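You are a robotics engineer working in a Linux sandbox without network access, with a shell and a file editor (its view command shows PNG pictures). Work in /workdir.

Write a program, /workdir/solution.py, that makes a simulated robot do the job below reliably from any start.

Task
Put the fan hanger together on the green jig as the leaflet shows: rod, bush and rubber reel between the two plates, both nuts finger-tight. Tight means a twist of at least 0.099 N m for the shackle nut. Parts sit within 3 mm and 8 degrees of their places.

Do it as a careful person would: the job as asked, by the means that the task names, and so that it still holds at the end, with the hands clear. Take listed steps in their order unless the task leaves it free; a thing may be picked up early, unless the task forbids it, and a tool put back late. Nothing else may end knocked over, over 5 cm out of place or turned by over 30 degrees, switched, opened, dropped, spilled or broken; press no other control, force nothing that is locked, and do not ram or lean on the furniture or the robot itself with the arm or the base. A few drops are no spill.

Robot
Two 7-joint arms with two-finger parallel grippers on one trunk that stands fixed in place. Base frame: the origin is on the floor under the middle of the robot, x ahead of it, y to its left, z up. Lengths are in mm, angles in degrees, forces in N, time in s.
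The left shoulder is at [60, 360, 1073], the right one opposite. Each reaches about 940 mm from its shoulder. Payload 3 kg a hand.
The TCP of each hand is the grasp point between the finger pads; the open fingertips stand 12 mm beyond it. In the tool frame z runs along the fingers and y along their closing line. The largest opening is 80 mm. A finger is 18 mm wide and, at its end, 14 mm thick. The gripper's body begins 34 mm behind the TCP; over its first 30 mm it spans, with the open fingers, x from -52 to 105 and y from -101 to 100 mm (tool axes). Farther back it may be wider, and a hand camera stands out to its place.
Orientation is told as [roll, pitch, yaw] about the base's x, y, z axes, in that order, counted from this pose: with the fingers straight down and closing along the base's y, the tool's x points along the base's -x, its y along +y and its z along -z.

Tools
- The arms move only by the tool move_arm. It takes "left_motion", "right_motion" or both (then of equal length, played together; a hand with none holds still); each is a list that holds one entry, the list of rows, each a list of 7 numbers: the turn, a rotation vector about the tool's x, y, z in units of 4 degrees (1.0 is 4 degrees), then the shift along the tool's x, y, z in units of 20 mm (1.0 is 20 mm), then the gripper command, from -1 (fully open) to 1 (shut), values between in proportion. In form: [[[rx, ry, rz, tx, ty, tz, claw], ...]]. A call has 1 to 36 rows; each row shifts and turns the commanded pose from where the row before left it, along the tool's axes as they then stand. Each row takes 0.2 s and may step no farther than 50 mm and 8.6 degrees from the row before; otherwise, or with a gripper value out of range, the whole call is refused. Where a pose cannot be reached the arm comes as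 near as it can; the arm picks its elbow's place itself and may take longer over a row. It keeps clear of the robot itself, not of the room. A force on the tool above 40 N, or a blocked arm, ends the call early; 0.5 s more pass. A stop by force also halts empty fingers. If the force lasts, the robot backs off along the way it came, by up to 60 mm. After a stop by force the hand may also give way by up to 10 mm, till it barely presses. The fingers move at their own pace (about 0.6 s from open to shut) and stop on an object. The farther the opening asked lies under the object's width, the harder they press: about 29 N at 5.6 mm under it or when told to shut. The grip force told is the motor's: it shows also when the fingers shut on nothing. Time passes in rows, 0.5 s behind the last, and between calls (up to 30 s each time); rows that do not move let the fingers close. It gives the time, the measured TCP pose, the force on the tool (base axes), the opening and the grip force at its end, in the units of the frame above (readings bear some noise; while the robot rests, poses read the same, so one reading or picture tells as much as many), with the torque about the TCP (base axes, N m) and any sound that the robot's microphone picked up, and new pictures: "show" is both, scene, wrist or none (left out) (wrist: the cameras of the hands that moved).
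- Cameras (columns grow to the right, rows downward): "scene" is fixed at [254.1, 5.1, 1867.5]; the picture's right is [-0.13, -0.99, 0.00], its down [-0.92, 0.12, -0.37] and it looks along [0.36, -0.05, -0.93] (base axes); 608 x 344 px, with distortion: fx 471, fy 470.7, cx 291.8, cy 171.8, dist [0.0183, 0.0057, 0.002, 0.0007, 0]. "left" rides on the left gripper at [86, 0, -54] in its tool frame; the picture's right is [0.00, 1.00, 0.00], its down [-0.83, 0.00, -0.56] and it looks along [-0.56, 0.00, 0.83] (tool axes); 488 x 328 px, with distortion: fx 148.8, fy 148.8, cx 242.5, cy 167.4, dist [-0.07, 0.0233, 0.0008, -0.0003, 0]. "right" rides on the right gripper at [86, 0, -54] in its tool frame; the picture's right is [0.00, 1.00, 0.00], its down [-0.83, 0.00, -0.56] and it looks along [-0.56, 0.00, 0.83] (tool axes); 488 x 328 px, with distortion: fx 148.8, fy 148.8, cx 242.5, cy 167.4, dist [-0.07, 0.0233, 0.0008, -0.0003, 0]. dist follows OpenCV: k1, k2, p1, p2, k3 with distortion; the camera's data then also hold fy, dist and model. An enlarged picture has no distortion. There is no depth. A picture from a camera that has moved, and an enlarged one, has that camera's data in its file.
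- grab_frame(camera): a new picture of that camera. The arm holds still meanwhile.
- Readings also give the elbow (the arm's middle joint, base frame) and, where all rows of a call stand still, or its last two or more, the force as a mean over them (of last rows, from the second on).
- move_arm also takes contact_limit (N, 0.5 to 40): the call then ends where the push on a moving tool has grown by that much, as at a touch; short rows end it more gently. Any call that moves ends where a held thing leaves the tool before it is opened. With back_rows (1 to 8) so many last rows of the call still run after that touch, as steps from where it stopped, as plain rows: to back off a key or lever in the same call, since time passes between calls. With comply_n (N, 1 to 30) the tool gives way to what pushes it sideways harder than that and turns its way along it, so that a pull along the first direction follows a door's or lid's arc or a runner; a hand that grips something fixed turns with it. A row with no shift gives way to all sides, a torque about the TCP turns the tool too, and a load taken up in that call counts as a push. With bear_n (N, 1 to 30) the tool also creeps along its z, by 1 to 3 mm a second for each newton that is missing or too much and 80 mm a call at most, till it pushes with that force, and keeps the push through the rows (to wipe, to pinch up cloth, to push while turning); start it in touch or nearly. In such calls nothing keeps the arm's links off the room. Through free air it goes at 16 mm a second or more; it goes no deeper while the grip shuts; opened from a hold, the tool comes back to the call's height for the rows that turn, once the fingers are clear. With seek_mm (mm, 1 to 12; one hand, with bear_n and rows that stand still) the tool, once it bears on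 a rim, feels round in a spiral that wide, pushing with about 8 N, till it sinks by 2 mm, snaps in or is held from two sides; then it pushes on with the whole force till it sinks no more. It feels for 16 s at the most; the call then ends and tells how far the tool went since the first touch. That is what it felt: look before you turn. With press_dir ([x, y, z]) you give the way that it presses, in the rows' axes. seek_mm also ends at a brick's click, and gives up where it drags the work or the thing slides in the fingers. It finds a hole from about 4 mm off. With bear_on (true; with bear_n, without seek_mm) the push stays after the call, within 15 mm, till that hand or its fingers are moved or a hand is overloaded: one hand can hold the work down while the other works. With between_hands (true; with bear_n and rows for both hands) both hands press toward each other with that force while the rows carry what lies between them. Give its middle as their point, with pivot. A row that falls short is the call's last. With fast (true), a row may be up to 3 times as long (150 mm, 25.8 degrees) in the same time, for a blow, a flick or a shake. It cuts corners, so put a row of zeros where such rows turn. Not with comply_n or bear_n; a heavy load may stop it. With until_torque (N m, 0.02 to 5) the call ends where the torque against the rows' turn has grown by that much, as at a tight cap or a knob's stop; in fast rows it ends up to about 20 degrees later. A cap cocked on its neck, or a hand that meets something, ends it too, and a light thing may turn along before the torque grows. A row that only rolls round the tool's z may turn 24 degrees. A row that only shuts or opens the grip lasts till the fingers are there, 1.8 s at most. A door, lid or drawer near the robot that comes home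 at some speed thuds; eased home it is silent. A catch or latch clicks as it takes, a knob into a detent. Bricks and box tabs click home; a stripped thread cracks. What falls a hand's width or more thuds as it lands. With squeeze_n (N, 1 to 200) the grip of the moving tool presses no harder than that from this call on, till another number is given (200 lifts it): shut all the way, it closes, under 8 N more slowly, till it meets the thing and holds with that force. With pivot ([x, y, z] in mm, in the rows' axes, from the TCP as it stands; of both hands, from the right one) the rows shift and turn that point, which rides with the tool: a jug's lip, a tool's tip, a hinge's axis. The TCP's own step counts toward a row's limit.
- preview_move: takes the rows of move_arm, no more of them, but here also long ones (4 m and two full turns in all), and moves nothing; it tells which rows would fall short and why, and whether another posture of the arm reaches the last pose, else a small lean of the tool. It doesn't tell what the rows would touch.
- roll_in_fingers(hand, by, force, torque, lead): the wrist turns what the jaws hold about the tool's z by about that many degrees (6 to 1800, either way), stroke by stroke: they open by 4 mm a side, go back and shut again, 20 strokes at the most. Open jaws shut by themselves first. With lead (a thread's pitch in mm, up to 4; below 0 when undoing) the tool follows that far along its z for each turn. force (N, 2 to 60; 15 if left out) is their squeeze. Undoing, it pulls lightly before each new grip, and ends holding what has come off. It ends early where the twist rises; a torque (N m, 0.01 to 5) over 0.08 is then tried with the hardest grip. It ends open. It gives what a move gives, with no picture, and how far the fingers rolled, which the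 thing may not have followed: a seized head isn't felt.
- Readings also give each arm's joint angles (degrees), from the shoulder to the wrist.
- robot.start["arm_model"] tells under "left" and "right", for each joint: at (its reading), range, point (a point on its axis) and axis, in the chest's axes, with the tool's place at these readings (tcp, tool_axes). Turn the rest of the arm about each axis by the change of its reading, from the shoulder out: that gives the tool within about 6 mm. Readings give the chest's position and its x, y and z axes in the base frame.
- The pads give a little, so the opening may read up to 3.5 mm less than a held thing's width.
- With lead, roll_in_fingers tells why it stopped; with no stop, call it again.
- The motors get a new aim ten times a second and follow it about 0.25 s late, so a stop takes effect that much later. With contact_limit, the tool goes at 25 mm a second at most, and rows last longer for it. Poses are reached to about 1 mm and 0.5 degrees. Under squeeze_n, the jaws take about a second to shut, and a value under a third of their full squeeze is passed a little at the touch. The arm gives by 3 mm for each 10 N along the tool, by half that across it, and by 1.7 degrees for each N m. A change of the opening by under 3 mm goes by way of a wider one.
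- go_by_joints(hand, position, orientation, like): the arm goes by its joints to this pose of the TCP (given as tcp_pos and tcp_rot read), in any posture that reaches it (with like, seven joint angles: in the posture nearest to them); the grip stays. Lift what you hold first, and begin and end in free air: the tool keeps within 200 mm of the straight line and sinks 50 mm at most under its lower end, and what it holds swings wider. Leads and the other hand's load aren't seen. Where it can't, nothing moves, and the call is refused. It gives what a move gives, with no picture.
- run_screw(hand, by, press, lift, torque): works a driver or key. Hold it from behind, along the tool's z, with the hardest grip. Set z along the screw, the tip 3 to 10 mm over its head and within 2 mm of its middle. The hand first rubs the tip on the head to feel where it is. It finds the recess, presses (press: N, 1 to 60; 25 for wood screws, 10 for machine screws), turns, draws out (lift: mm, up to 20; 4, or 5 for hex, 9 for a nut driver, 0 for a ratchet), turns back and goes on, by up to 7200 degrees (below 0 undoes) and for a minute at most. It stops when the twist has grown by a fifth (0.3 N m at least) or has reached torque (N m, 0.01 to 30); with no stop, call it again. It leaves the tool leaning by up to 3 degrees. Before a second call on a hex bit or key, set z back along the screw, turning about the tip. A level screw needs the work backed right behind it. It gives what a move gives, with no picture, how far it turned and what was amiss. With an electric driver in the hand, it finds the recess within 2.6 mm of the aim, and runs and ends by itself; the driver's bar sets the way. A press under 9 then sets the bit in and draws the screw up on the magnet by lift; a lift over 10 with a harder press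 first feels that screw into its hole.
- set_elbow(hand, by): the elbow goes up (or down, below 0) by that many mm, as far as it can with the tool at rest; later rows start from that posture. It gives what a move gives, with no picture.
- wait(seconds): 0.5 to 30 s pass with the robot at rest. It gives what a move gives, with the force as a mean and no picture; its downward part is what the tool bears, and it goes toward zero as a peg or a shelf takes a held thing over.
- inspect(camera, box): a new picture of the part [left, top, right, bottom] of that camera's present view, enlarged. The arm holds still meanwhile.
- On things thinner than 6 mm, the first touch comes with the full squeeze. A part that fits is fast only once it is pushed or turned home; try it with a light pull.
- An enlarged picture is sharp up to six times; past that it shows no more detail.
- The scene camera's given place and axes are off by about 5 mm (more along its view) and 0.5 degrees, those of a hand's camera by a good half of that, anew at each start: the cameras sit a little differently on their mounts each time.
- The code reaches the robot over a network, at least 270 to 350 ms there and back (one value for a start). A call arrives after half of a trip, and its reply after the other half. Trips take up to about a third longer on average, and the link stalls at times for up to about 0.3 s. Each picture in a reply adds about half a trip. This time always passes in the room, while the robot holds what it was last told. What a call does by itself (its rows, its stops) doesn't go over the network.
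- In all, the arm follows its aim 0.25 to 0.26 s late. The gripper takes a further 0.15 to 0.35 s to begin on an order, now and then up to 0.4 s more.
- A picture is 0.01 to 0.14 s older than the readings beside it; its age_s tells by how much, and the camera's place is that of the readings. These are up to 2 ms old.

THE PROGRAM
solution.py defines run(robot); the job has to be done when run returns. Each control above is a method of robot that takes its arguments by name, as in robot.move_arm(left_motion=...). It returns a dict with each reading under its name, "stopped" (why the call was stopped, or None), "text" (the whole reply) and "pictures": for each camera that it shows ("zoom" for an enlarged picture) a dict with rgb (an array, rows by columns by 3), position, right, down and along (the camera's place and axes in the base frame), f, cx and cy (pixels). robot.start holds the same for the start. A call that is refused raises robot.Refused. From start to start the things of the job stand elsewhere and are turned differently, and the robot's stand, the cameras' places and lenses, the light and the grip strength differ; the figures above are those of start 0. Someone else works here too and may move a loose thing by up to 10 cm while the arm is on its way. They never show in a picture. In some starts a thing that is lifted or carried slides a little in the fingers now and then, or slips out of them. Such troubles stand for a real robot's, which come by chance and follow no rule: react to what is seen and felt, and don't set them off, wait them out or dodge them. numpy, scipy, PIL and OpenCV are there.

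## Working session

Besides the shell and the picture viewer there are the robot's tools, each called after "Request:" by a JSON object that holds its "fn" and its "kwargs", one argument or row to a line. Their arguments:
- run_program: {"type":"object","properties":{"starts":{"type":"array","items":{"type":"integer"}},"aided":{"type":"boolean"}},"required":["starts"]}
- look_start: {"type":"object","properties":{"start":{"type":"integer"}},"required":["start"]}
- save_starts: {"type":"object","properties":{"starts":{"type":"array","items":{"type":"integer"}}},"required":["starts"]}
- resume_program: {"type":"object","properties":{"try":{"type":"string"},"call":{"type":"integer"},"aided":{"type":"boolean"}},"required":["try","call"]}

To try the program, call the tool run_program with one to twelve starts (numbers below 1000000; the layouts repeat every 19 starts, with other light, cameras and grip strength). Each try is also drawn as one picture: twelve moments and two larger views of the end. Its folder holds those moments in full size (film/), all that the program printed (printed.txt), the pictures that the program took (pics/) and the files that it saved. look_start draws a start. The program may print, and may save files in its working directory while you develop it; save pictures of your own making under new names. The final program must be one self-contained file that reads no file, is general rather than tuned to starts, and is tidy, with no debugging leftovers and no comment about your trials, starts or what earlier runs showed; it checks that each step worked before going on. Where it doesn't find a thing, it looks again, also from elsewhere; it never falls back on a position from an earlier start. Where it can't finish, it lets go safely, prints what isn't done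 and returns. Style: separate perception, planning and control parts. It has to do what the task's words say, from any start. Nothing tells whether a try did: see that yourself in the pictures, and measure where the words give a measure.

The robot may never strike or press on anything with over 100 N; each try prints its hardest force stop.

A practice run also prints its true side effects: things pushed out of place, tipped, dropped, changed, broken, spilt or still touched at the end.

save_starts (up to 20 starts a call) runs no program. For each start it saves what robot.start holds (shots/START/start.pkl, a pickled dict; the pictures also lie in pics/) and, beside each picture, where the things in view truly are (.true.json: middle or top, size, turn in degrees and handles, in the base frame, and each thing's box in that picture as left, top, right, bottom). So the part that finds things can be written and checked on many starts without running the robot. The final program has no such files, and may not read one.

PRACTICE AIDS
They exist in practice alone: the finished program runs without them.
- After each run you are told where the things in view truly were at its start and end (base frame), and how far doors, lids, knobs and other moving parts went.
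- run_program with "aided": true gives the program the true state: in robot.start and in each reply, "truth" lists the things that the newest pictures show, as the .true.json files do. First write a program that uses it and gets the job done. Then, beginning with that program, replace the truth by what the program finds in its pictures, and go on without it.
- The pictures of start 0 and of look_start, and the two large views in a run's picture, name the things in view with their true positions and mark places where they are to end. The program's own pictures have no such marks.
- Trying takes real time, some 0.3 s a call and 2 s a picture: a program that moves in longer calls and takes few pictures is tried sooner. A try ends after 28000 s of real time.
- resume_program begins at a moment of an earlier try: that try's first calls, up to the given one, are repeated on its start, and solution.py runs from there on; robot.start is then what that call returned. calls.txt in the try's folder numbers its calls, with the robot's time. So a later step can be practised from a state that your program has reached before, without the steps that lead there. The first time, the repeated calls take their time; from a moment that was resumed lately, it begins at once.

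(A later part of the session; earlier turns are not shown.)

Request:
{"fn": "run_program", "kwargs": {
  "starts": [206,207,208,209,210,211,212,213]
}}

```text
start 206: the program ran to its end; ended at 751 s after 381 calls; force stops 0; side effects: none; picture: runs/031_start206/film.png
truly, at the start (base frame, mm): white down rod middle [625.0, -64.0, 826.0], turned -112.0 degrees; shackle bolt middle [664.0, 108.0, 822.0], turned 109.0 degrees; shackle plate middle [733.0, 227.0, 817.0], turned -107.0 degrees; shackle bolt middle [775.0, 394.0, 822.0], turned -73.0 degrees; shackle plate middle [690.0, 240.0, 817.0], turned -107.0 degrees; brass reel bush middle [616.0, -249.0, 810.0], turned -114.0 degrees; rubber hanger reel middle [753.0, -218.0, 810.0], turned -93.0 degrees; shackle nut middle [618.0, 218.0, 804.0], turned 40.0 degrees; shackle nut middle [614.0, 131.0, 804.0], turned 100.0 degrees; wooden rod rest middle [625.0, -64.0, 812.0], turned -112.0 degrees; hanger leaflet middle [808.0, -514.0, 933.0], turned -104.0 degrees; burnt stator middle [945.0, -165.0, 919.0], turned 90.0 degrees; scorched rotor ring middle [945.0, -165.0, 865.0], turned 110.0 degrees; wooden parts board middle [731.0, 227.0, 808.0], turned -107.0 degrees; scorched rotor ring middle [945.0, -165.0, 839.0], turned 100.0 degrees; scorched rotor ring middle [945.0, -165.0, 813.0], turned 90.0 degrees
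truly, at the end (base frame, mm): white down rod middle [740.0, -54.0, 826.0], turned -90.0 degrees; shackle bolt middle [740.0, 100.0, 830.0], turned 83.0 degrees; shackle plate middle [740.0, 74.0, 815.0], turned -89.0 degrees; shackle bolt middle [740.0, 48.0, 830.0], turned -98.0 degrees; shackle plate middle [739.0, 74.0, 838.0], turned -90.0 degrees; brass reel bush middle [739.0, 100.0, 826.0], turned -144.0 degrees; rubber hanger reel middle [740.0, 100.0, 826.0], turned -10.0 degrees; shackle nut middle [739.0, 48.0, 844.0], turned -49.0 degrees; shackle nut middle [739.0, 100.0, 844.0], turned 43.0 degrees
The hanger is together and both nuts are tight.

start 207: the program ran to its end; ended at 769 s after 390 calls; force stops 0; side effects: none; picture: runs/031_start207/film.png
truly, at the start (base frame, mm): white down rod middle [561.0, -78.0, 826.0], turned -75.0 degrees; shackle bolt middle [703.0, 87.0, 822.0], turned -70.0 degrees; shackle plate middle [614.0, 275.0, 817.0], turned -115.0 degrees; shackle bolt middle [476.0, 94.0, 822.0], turned -136.0 degrees; shackle plate middle [573.0, 294.0, 817.0], turned -115.0 degrees; brass reel bush middle [485.0, -211.0, 810.0], turned -73.0 degrees; rubber hanger reel middle [655.0, -212.0, 810.0], turned -48.0 degrees; shackle nut middle [543.0, 169.0, 804.0], turned -4.0 degrees; shackle nut middle [514.0, 111.0, 804.0], turned 24.0 degrees; wooden rod rest middle [561.0, -78.0, 812.0], turned -75.0 degrees; burnt stator middle [845.0, -165.0, 919.0], turned 90.0 degrees; wooden parts board middle [613.0, 275.0, 808.0], turned -115.0 degrees; scorched rotor ring middle [845.0, -165.0, 865.0], turned 110.0 degrees; scorched rotor ring middle [845.0, -165.0, 839.0], turned 100.0 degrees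; hanger leaflet middle [708.0, -514.0, 933.0], turned -104.0 degrees; scorched rotor ring middle [845.0, -165.0, 813.0], turned 90.0 degrees
truly, at the end (base frame, mm): white down rod middle [640.0, -53.0, 826.0], turned -90.0 degrees; shackle bolt middle [640.0, 48.0, 830.0], turned -98.0 degrees; shackle plate middle [640.0, 74.0, 815.0], turned -89.0 degrees; shackle bolt middle [640.0, 100.0, 830.0], turned -157.0 degrees; shackle plate middle [639.0, 74.0, 838.0], turned -90.0 degrees; brass reel bush middle [639.0, 100.0, 826.0], turned 4.0 degrees; rubber hanger reel middle [640.0, 100.0, 826.0], turned 70.0 degrees; shackle nut middle [639.0, 48.0, 844.0], turned -128.0 degrees; shackle nut middle [639.0, 100.0, 844.0], turned -39.0 degrees; hanger leaflet middle [708.0, -514.0, 933.0], turned -104.0 degrees; wooden parts board middle [613.0, 275.0, 808.0], turned -115.0 degrees
The hanger is together and both nuts are tight.

start 208: the program ran to its end; ended at 770 s after 386 calls; force stops 0; side effects: none; picture: runs/031_start208/film.png
truly, at the start (base frame, mm): white down rod middle [513.0, 38.0, 826.0], turned -82.0 degrees; shackle bolt middle [550.0, 238.0, 822.0], turned -120.0 degrees; shackle plate middle [595.0, 339.0, 817.0], turned -101.0 degrees; shackle bolt middle [474.0, 316.0, 822.0], turned -101.0 degrees; shackle plate middle [550.0, 347.0, 817.0], turned -101.0 degrees; brass reel bush middle [487.0, -141.0, 810.0], turned -159.0 degrees; rubber hanger reel middle [684.0, -131.0, 810.0], turned -100.0 degrees; shackle nut middle [581.0, 178.0, 804.0], turned 124.0 degrees; shackle nut middle [508.0, 186.0, 804.0], turned -77.0 degrees; wooden parts board middle [593.0, 339.0, 808.0], turned -101.0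 degrees; wooden rod rest middle [513.0, 38.0, 812.0], turned -82.0 degrees; burnt stator middle [845.0, -65.0, 919.0], turned 90.0 degrees; scorched rotor ring middle [845.0, -65.0, 865.0], turned 110.0 degrees; scorched rotor ring middle [845.0, -65.0, 839.0], turned 100.0 degrees; spent capacitor middle [805.0, 80.0, 827.0], turned -130.0 degrees; scorched rotor ring middle [845.0, -65.0, 813.0], turned 90.0 degrees
truly, at the end (base frame, mm): white down rod middle [640.0, 46.0, 826.0], turned -90.0 degrees; shackle bolt middle [640.0, 148.0, 830.0], turned -158.0 degrees; shackle plate middle [640.0, 175.0, 814.0], turned -89.0 degrees; shackle bolt middle [640.0, 200.0, 830.0], turned -157.0 degrees; shackle plate middle [640.0, 174.0, 838.0], turned -90.0 degrees; brass reel bush middle [640.0, 200.0, 826.0], turned -127.0 degrees; rubber hanger reel middle [640.0, 200.0, 826.0], turned 102.0 degrees; shackle nut middle [640.0, 148.0, 844.0], turned 26.0 degrees; shackle nut middle [640.0, 200.0, 844.0], turned -124.0 degrees; hanger leaflet middle [708.0, -415.0, 933.0], turned -104.0 degrees; wooden parts board middle [593.0, 339.0, 808.0], turned -101.0 degrees
The hanger is together and both nuts are tight.

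start 209: the program ran to its end; ended at 780 s after 393 calls; force stops 0; side effects: none; picture: runs/031_start209/film.png
truly, at the start (base frame, mm): white down rod middle [600.0, 36.0, 826.0], turned -82.0 degrees; shackle bolt middle [676.0, 226.0, 822.0], turned -107.0 degrees; shackle plate middle [697.0, 352.0, 817.0], turned -52.0 degrees; shackle bolt middle [579.0, 391.0, 822.0], turned -8.0 degrees; shackle plate middle [662.0, 324.0, 817.0], turned -52.0 degrees; brass reel bush middle [675.0, -104.0, 810.0], turned -116.0 degrees; rubber hanger reel middle [799.0, -133.0, 810.0], turned -105.0 degrees; shackle nut middle [649.0, 193.0, 804.0], turned 98.0 degrees; shackle nut middle [599.0, 214.0, 804.0], turned 83.0 degrees; wooden parts board middle [696.0, 351.0, 808.0], turned -52.0 degrees; wooden rod rest middle [600.0, 36.0, 812.0], turned -82.0 degrees; hanger leaflet middle [808.0, -414.0, 933.0], turned -104.0 degrees; burnt stator middle [945.0, -65.0, 919.0], turned 90.0 degrees
truly, at the end (base frame, mm): white down rod middle [740.0, 46.0, 826.0], turned -90.0 degrees; shackle bolt middle [739.0, 148.0, 830.0], turned -98.0 degrees; shackle plate middle [739.0, 174.0, 838.0], turned -90.0 degrees; shackle bolt middle [739.0, 200.0, 830.0], turned -37.0 degrees; shackle plate middle [740.0, 174.0, 815.0], turned -89.0 degrees; brass reel bush middle [739.0, 200.0, 827.0], turned -120.0 degrees; rubber hanger reel middle [739.0, 200.0, 827.0], turned 168.0 degrees; shackle nut middle [739.0, 148.0, 844.0], turned -71.0 degrees; shackle nut middle [739.0, 200.0, 844.0], turned 48.0 degrees; wooden parts board middle [696.0, 351.0, 808.0], turned -52.0 degrees
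The hanger is together and both nuts are tight.

start 210: the program ran to its end; ended at 771 s after 388 calls; force stops 0; side effects: none; picture: runs/031_start210/film.png
truly, at the start (base frame, mm): white down rod middle [459.0, -146.0, 826.0], turned -88.0 degrees; shackle bolt middle [445.0, 60.0, 822.0], turned -55.0 degrees; shackle plate middle [598.0, 215.0, 817.0], turned -119.0 degrees; shackle bolt middle [634.0, 109.0, 822.0], turned 127.0 degrees; shackle plate middle [559.0, 237.0, 817.0], turned -119.0 degrees; brass reel bush middle [528.0, -155.0, 810.0], turned -16.0 degrees; rubber hanger reel middle [632.0, -270.0, 810.0], turned 118.0 degrees; shackle nut middle [514.0, 96.0, 804.0], turned 118.0 degrees; shackle nut middle [494.0, 28.0, 804.0], turned -74.0 degrees; burnt stator middle [795.0, -215.0, 919.0], turned 90.0 degrees; wooden parts board middle [597.0, 216.0, 808.0], turned -119.0 degrees; scorched rotor ring middle [795.0, -215.0, 865.0], turned 110.0 degrees; scorched rotor ring middle [795.0, -215.0, 839.0], turned 100.0 degrees; hanger leaflet middle [644.0, -567.0, 933.0], turned -103.0 degrees; wooden rod rest middle [459.0, -146.0, 812.0], turned -88.0 degrees; scorched rotor ring middle [795.0, -215.0, 813.0], turned 90.0 degrees
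truly, at the end (base frame, mm): white down rod middle [590.0, -104.0, 826.0], turned -90.0 degrees; shackle bolt middle [590.0, 50.0, 830.0], turned -97.0 degrees; shackle plate middle [590.0, 25.0, 814.0], turned -89.0 degrees; shackle bolt middle [590.0, -2.0, 830.0], turned 142.0 degrees; shackle plate middle [590.0, 24.0, 838.0], turned -91.0 degrees; brass reel bush middle [590.0, 50.0, 826.0], turned 57.0 degrees; rubber hanger reel middle [591.0, 50.0, 826.0], turned 53.0 degrees; shackle nut middle [590.0, -2.0, 844.0], turned 12.0 degrees; shackle nut middle [590.0, 50.0, 844.0], turned 178.0 degrees; hanger leaflet middle [644.0, -567.0, 933.0], turned -103.0 degrees
truly, parts that move: slate fan motor shaft turns from 0 (shut) to 360 (open) degrees: 0 at the start, 0 to 0 on the way, 0 at the end
The hanger is together and both nuts are tight.

start 211: the program ran to its end; ended at 1222 s after 588 calls; force stops 0; side effects: none; picture: runs/031_start211/film.png
truly, at the start (base frame, mm): white down rod middle [611.0, -67.0, 826.0], turned -86.0 degrees; shackle bolt middle [591.0, 82.0, 822.0], turned -180.0 degrees; shackle plate middle [611.0, 296.0, 817.0], turned -98.0 degrees; shackle bolt middle [547.0, 3.0, 822.0], turned 9.0 degrees; shackle plate middle [567.0, 303.0, 817.0], turned -98.0 degrees; brass reel bush middle [582.0, -300.0, 810.0], turned -82.0 degrees; rubber hanger reel middle [691.0, -237.0, 810.0], turned 116.0 degrees; shackle nut middle [634.0, 127.0, 804.0], turned 108.0 degrees; shackle nut middle [620.0, 164.0, 804.0], turned -67.0 degrees; wooden parts board middle [610.0, 296.0, 808.0], turned -98.0 degrees; burnt stator middle [895.0, -165.0, 919.0], turned 90.0 degrees; scorched rotor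 ring middle [895.0, -165.0, 865.0], turned 110.0 degrees; wooden rod rest middle [611.0, -67.0, 812.0], turned -86.0 degrees; scorched rotor ring middle [895.0, -165.0, 839.0], turned 100.0 degrees; scorched rotor ring middle [895.0, -165.0, 813.0], turned 90.0 degrees; hanger leaflet middle [758.0, -514.0, 933.0], turned -104.0 degrees
truly, at the end (base frame, mm): white down rod middle [690.0, -54.0, 826.0], turned -90.0 degrees; shackle bolt middle [690.0, 100.0, 830.0], turned 143.0 degrees; shackle plate middle [691.0, 74.0, 838.0], turned -91.0 degrees; shackle bolt middle [690.0, 48.0, 830.0], turned 22.0 degrees; shackle plate middle [691.0, 74.0, 815.0], turned -90.0 degrees; brass reel bush middle [691.0, 100.0, 826.0], turned -36.0 degrees; rubber hanger reel middle [691.0, 101.0, 826.0], turned -130.0 degrees; shackle nut middle [690.0, 48.0, 844.0], turned -8.0 degrees; shackle nut middle [690.0, 100.0, 844.0], turned -140.0 degrees; wooden parts board middle [610.0, 296.0, 808.0], turned -98.0 degrees; hanger leaflet middle [758.0, -514.0, 933.0], turned -104.0 degrees
truly, parts that move: slate fan motor shaft turns from 0 (shut) to 360 (open) degrees: 0 at the start, 0 to 0 on the way, 0 at the end
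Trying again: the bolt is not in the fingers
Trying again: the fingers met something beside the bolt
Trying again: the bolt is not in the fingers
Trying again: the rod does not go into its place
The hanger is together and both nuts are tight.

start 212: the program ran to its end; ended at 773 s after 372 calls; force stops 0; side effects: none; picture: runs/031_start212/film.png
truly, at the start (base frame, mm): white down rod middle [518.0, -54.0, 826.0], turned -112.0 degrees; shackle bolt middle [468.0, 282.0, 822.0], turned 126.0 degrees; shackle plate middle [621.0, 234.0, 817.0], turned -75.0 degrees; shackle bolt middle [745.0, 7.0, 822.0], turned 103.0 degrees; shackle plate middle [578.0, 223.0, 817.0], turned -75.0 degrees; brass reel bush middle [684.0, -233.0, 810.0], turned -120.0 degrees; rubber hanger reel middle [620.0, -222.0, 810.0], turned -116.0 degrees; shackle nut middle [525.0, 137.0, 804.0], turned 89.0 degrees; shackle nut middle [483.0, 113.0, 804.0], turned -173.0 degrees; wooden rod rest middle [518.0, -54.0, 812.0], turned -112.0 degrees; wooden parts board middle [620.0, 233.0, 808.0], turned -75.0 degrees; burnt stator middle [845.0, -165.0, 919.0], turned 90.0 degrees; wound stator middle [848.0, 408.0, 879.0], turned 100.0 degrees; scorched rotor ring middle [845.0, -165.0, 865.0], turned 110.0 degrees; beige motor cover middle [853.0, 225.0, 817.0], turned 90.0 degrees
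truly, at the end (base frame, mm): white down rod middle [640.0, -54.0, 826.0], turned -90.0 degrees; shackle bolt middle [640.0, 100.0, 830.0], turned 83.0 degrees; shackle plate middle [640.0, 75.0, 815.0], turned -89.0 degrees; shackle bolt middle [640.0, 48.0, 830.0], turned 82.0 degrees; shackle plate middle [639.0, 74.0, 838.0], turned -91.0 degrees; brass reel bush middle [640.0, 100.0, 826.0], turned -102.0 degrees; rubber hanger reel middle [639.0, 101.0, 826.0], turned -109.0 degrees; shackle nut middle [639.0, 48.0, 844.0], turned -20.0 degrees; shackle nut middle [639.0, 100.0, 844.0], turned 88.0 degrees; hanger leaflet middle [708.0, -515.0, 933.0], turned -104.0 degrees; wooden parts board middle [620.0, 233.0, 808.0], turned -75.0 degrees
The hanger is together and both nuts are tight.

start 213: the program ran to its end; ended at 945 s after 469 calls; force stops 0; side effects: none; picture: runs/031_start213/film.png
truly, at the start (base frame, mm): white down rod middle [651.0, -181.0, 826.0], turned -88.0 degrees; shackle bolt middle [872.0, 58.0, 822.0], turned -25.0 degrees; shackle plate middle [745.0, 174.0, 817.0], turned -122.0 degrees; shackle bolt middle [710.0, -73.0, 822.0], turned 5.0 degrees; shackle plate middle [707.0, 198.0, 817.0], turned -122.0 degrees; brass reel bush middle [812.0, -279.0, 810.0], turned 142.0 degrees; rubber hanger reel middle [714.0, -268.0, 810.0], turned -71.0 degrees; shackle nut middle [714.0, 46.0, 804.0], turned 110.0 degrees; shackle nut middle [636.0, -38.0, 804.0], turned -145.0 degrees; wooden rod rest middle [651.0, -181.0, 812.0], turned -88.0 degrees; wooden parts board middle [744.0, 175.0, 808.0], turned -122.0 degrees
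truly, at the end (base frame, mm): white down rod middle [790.0, -154.0, 827.0], turned 90.0 degrees; shackle bolt middle [790.0, -52.0, 830.0], turned -38.0 degrees; shackle plate middle [790.0, -26.0, 838.0], turned 90.0 degrees; shackle bolt middle [790.0, 0.0, 830.0], turned -38.0 degrees; shackle plate middle [791.0, -26.0, 814.0], turned -90.0 degrees; brass reel bush middle [790.0, 0.0, 826.0], turned 152.0 degrees; rubber hanger reel middle [790.0, 0.0, 826.0], turned -20.0 degrees; shackle nut middle [790.0, -52.0, 844.0], turned 152.0 degrees; shackle nut middle [790.0, 0.0, 844.0], turned -160.0 degrees
The hanger is together and both nuts are tight.
```

View /workdir/runs/031_start211/film.png

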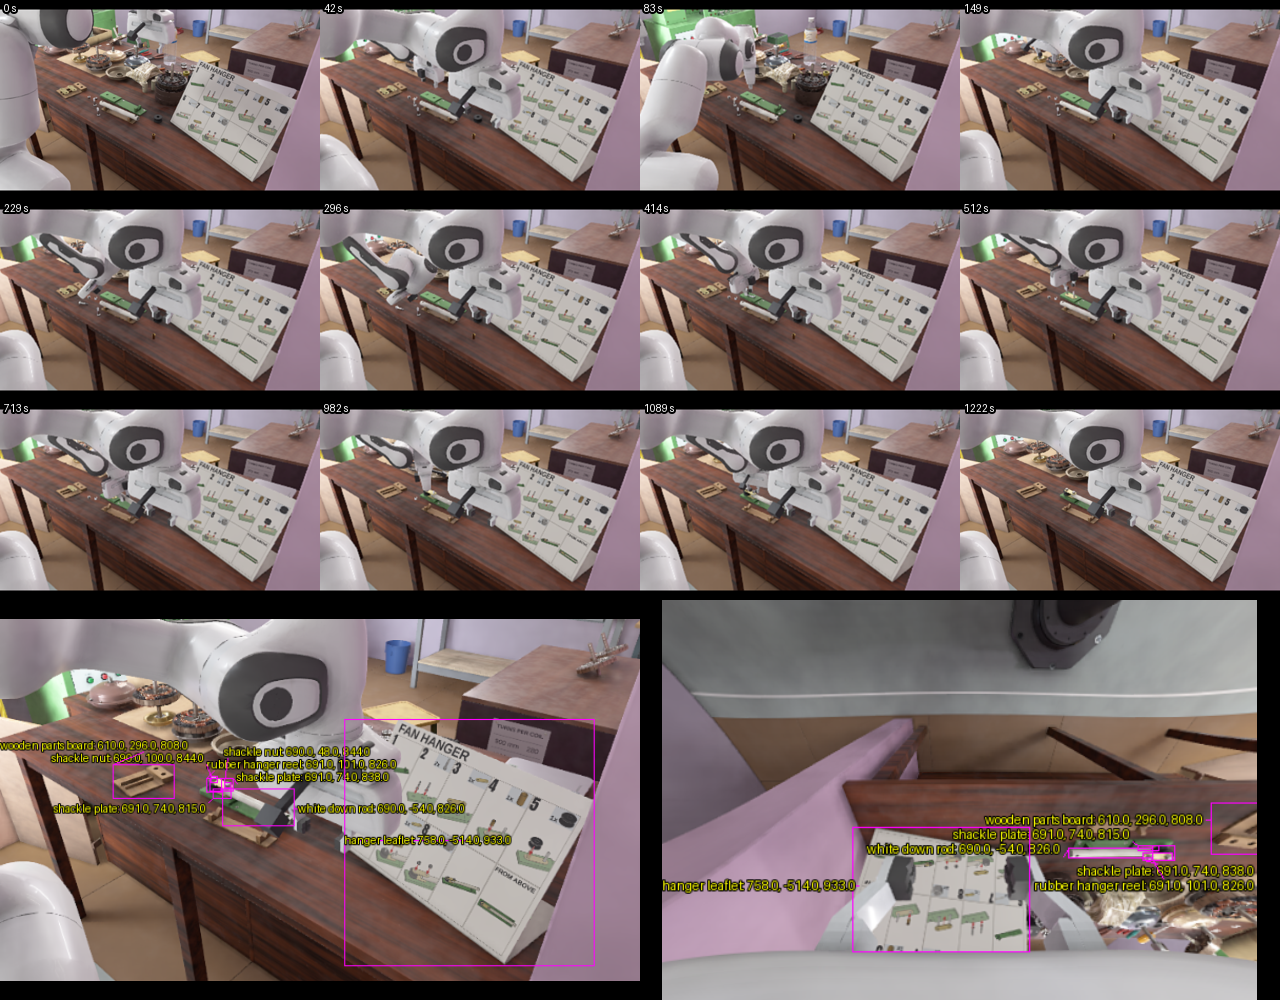

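View /workdir/runs/031_start213/film.png

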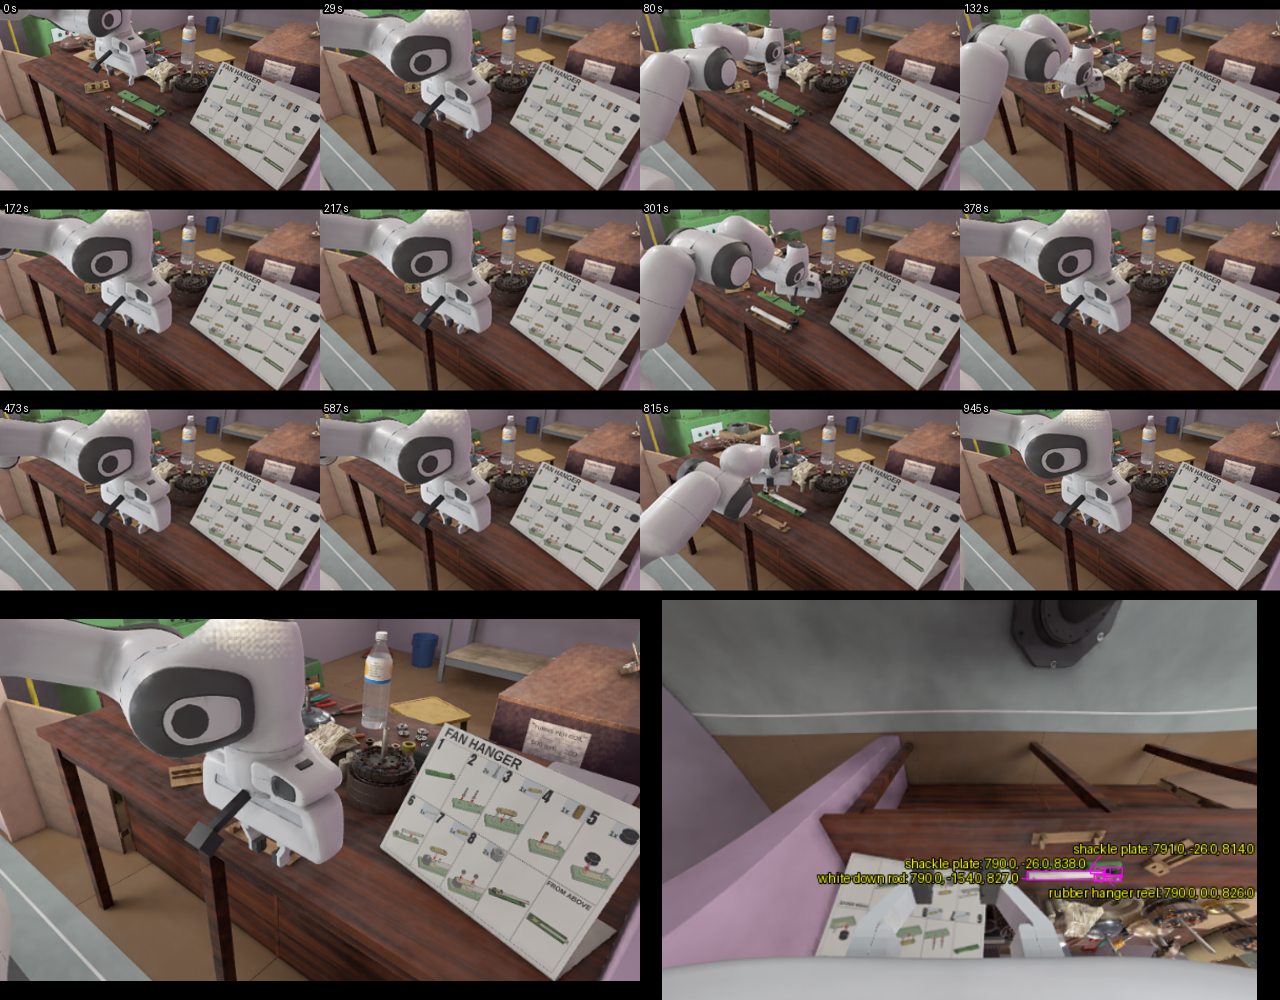

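```bash
cd /workdir && cmp solution.py old/final_B.py && echo same; cat pm.py; for r in runs/030_* runs/031_*; do echo $r $(ls $r/pics/*.png | wc -l) $(ls $r/pics/*.png | tail -1); done; grep -n "^PLATE\b" -A6 src/b_parts.py
```

```text
same
import sys,cv2,numpy as np,glob
run=sys.argv[1]; ims=[]
for n in sys.argv[2:]:
    f=sorted(glob.glob(f'runs/{run}/pics/{int(n):03d}_*.png'))[0]; im=cv2.resize(cv2.imread(f),(488,328)); cv2.putText(im,n,(4,18),0,.6,(0,255,255),2); ims.append(im)
while len(ims)%3: ims.append(0*ims[0])
cv2.imwrite('v/a.png',np.vstack([np.hstack(ims[i:i+3]) for i in range(0,len(ims),3)]))
runs/030_start202 115 runs/030_start202/pics/414_zoom.png
runs/030_start203 132 runs/030_start203/pics/466_zoom.png
runs/030_start204 119 runs/030_start204/pics/434_zoom.png
runs/030_start205 125 runs/030_start205/pics/441_zoom.png
runs/031_start206 117 runs/031_start206/pics/422_zoom.png
runs/031_start207 118 runs/031_start207/pics/433_zoom.png
runs/031_start208 118 runs/031_start208/pics/427_zoom.png
runs/031_start209 119 runs/031_start209/pics/436_zoom.png
runs/031_start210 118 runs/031_start210/pics/430_zoom.png
runs/031_start211 181 runs/031_start211/pics/638_zoom.png
runs/031_start212 115 runs/031_start212/pics/414_zoom.png
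runs/031_start213 130 runs/031_start213/pics/515_zoom.png
162:PLATE = Kind("plate", plate_shape(), 180,
163-             rests=(resting(16), resting(0)), tilts=tilts(Y, 0, 10, 22, 36) + tilts(X, 18, 33, 48),
164-             focus=(0, 0, 1.5), extent=40, likeness=0.72,
165-             grips=(Grip((0, 0, 2.5), 26, 1.8),),
166-             makeshifts=makeshifts(*(((x, 0, 2.5), 26, 0) for x in (-26, -9, 9, 26)),
167-                                   ((0, 0, 2.5), 78, 90)),
168-             overhang=6)
```

```bash
cd /workdir && python3 - <<'E'
import glob,cv2,numpy as np
ims=[]
for r in sorted(glob.glob('runs/03[01]_*')):
    f=sorted(glob.glob(r+'/pics/*_zoom.png'))[-3]
    im=cv2.resize(cv2.imread(f),(400,270)); cv2.putText(im,r[-3:],(4,18),0,.6,(0,255,255),2); ims.append(im)
cv2.imwrite('v/final12.png',np.vstack([np.hstack(ims[i:i+4]) for i in range(0,12,4)]))
E
```

```text
(no output)
```

View /workdir/v/final12.png

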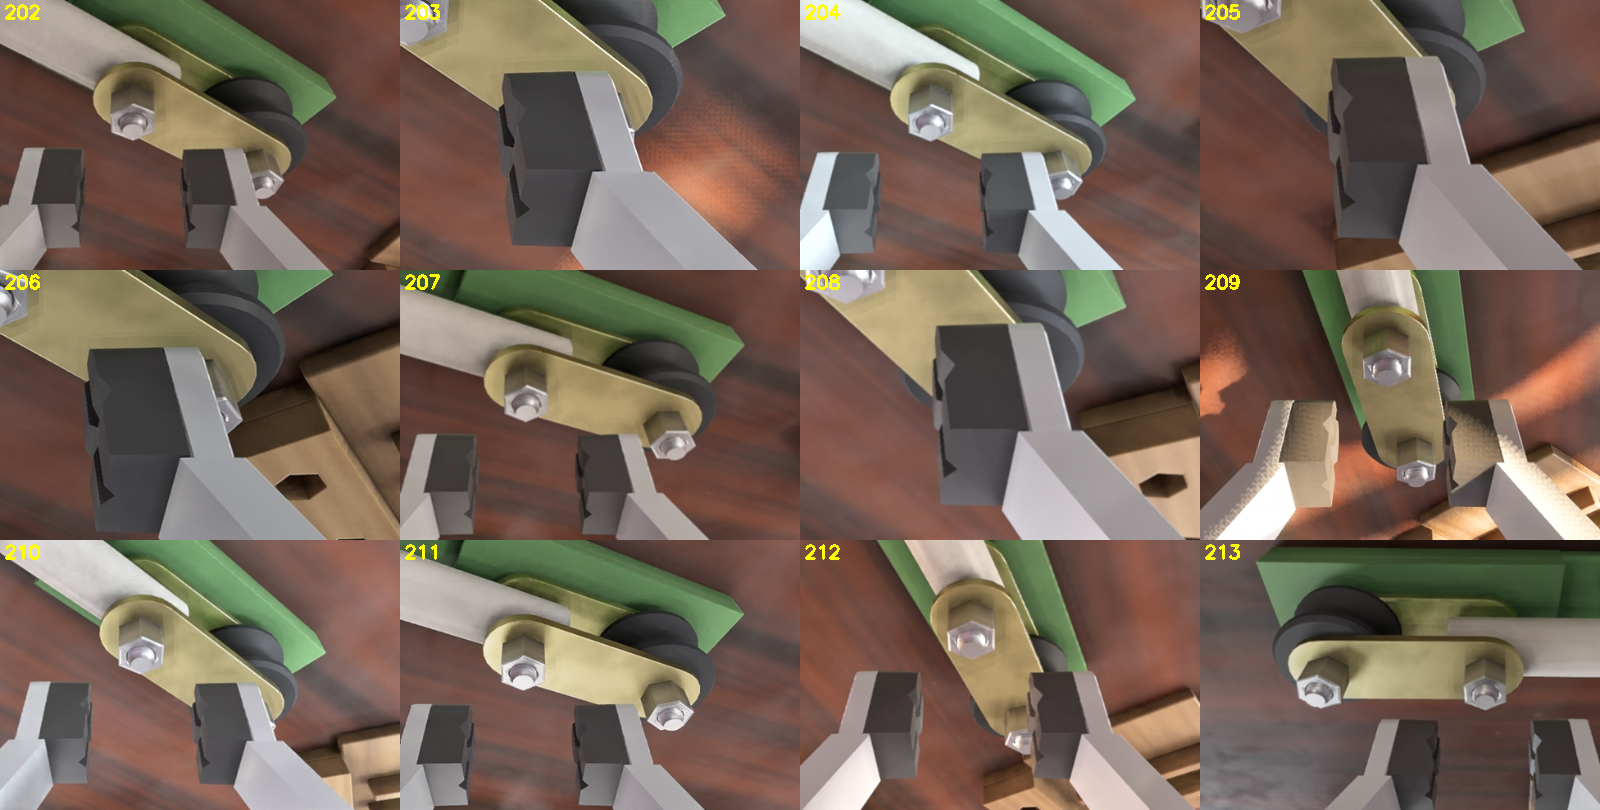

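```bash
cd /workdir && for r in 030_start203 031_start211; do echo == $r; head -3 runs/$r/calls.txt | cut -c1-200; grep -n -i "left the tool\|thud\|slip\|slid" runs/$r/calls.txt | cut -c1-260; done; ls runs/031_start211
```

```text
== 030_start203
1 4.0 s move_arm
2 7.1 s move_arm
3 7.8 s grab_frame
== 031_start211
1 4.0 s move_arm
2 6.6 s move_arm
3 6.9 s grab_frame
calls.txt
film
film.png
pics
printed.txt
solution.py
```

```bash
cd /workdir && python3 - <<'E'
import glob,cv2,numpy as np
def sheet(run,a,b,out):
    fs=sorted(glob.glob(f'runs/{run}/pics/*_zoom.png'))[a:b]; ims=[]
    for f in fs:
        im=cv2.resize(cv2.imread(f),(220,148)); cv2.putText(im,f.split('/')[-1][:3],(2,14),0,.5,(0,255,255),2); ims.append(im)
    while len(ims)%8: ims.append(0*ims[0])
    cv2.imwrite(out,np.vstack([np.hstack(ims[i:i+8]) for i in range(0,len(ims),8)]))
sheet('031_start211',16,64,'v/s211.png'); sheet('030_start203',52,108,'v/s203.png')
E
```

```text
(no output)
```

View /workdir/v/s211.png

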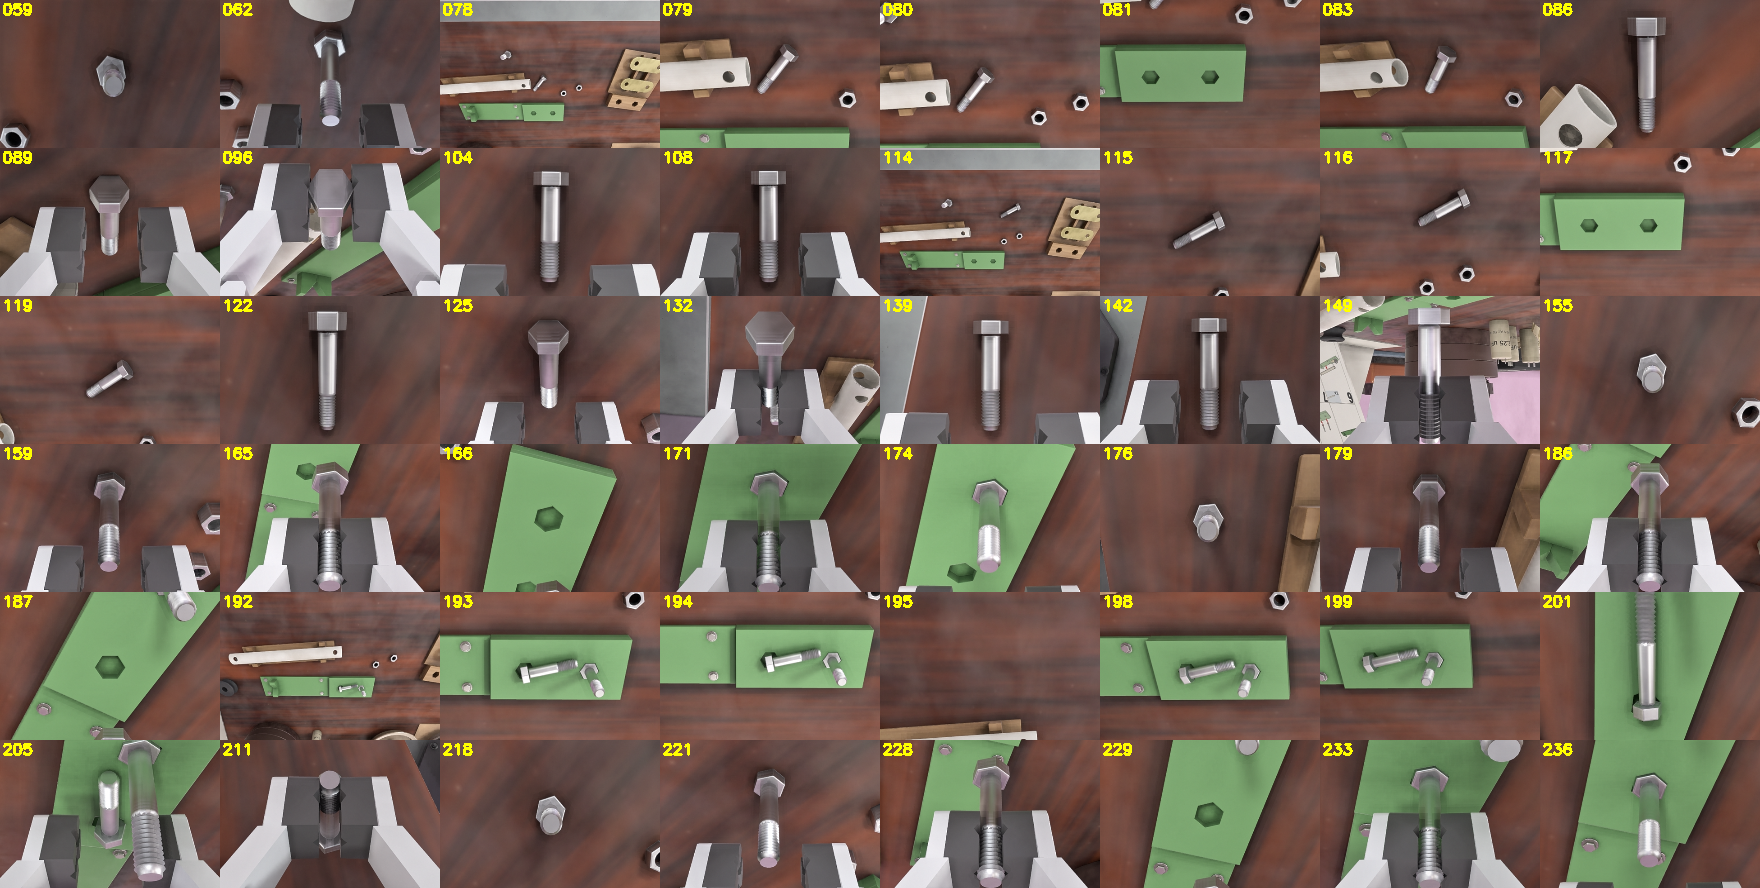

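View /workdir/v/s203.png

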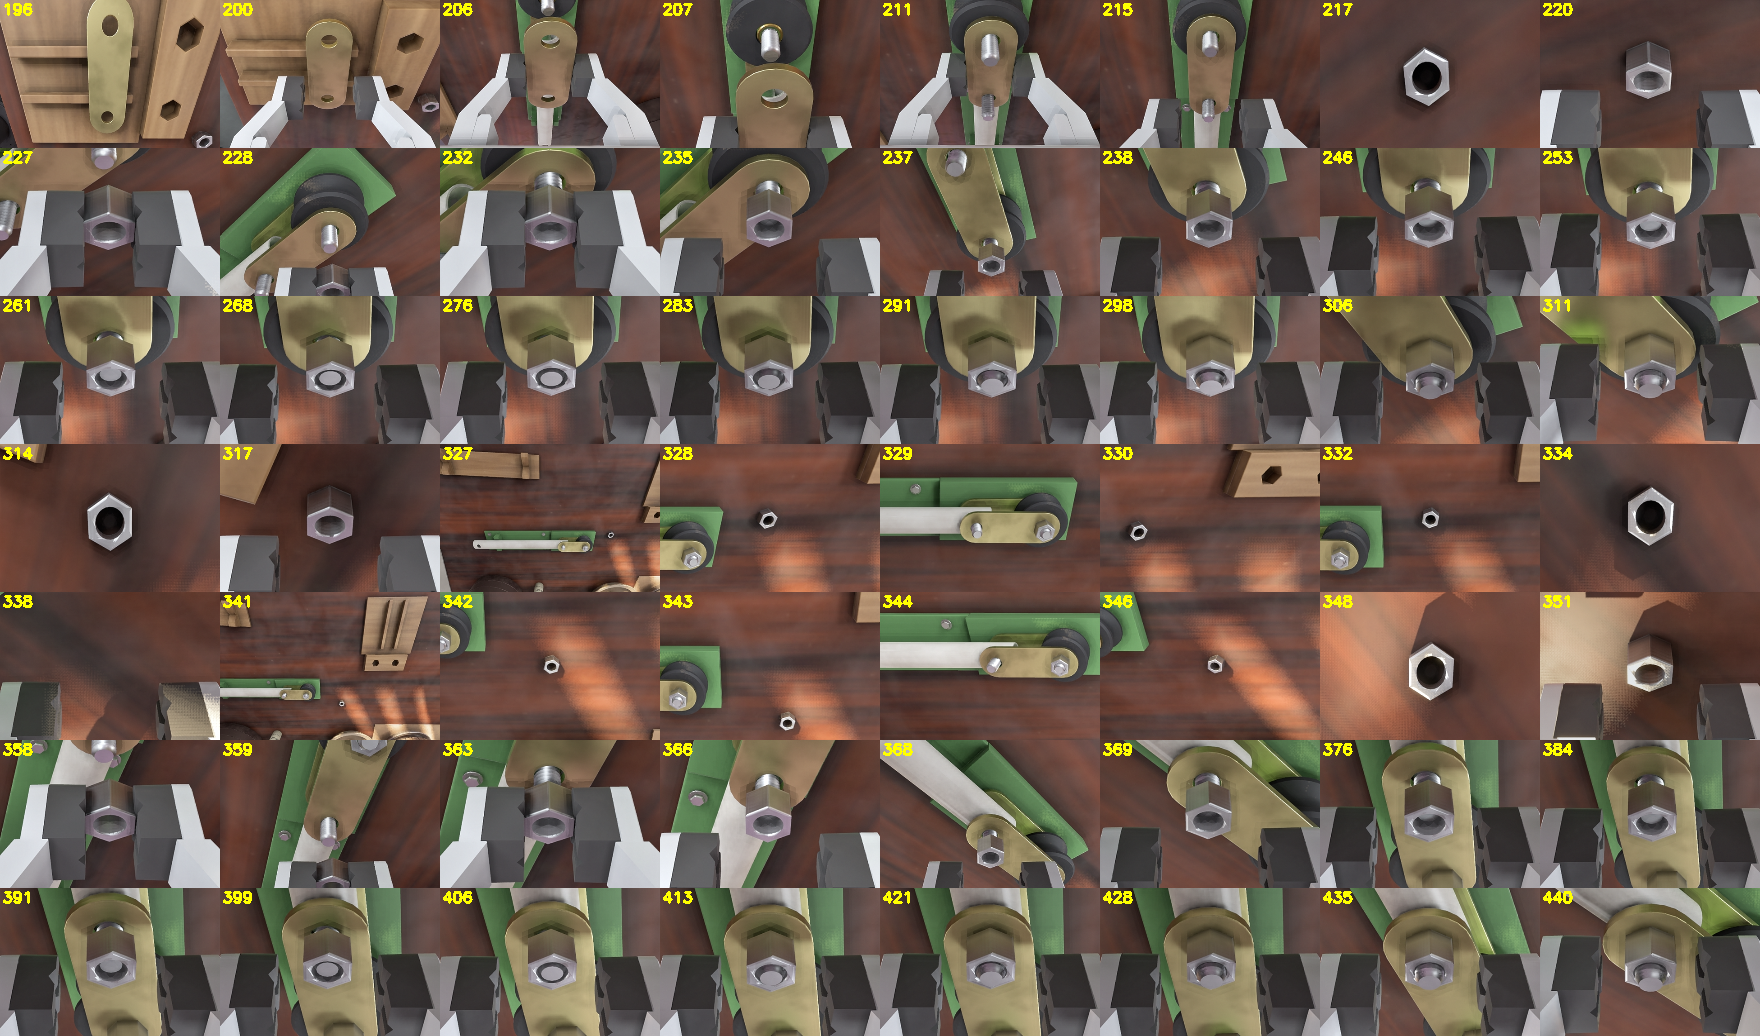

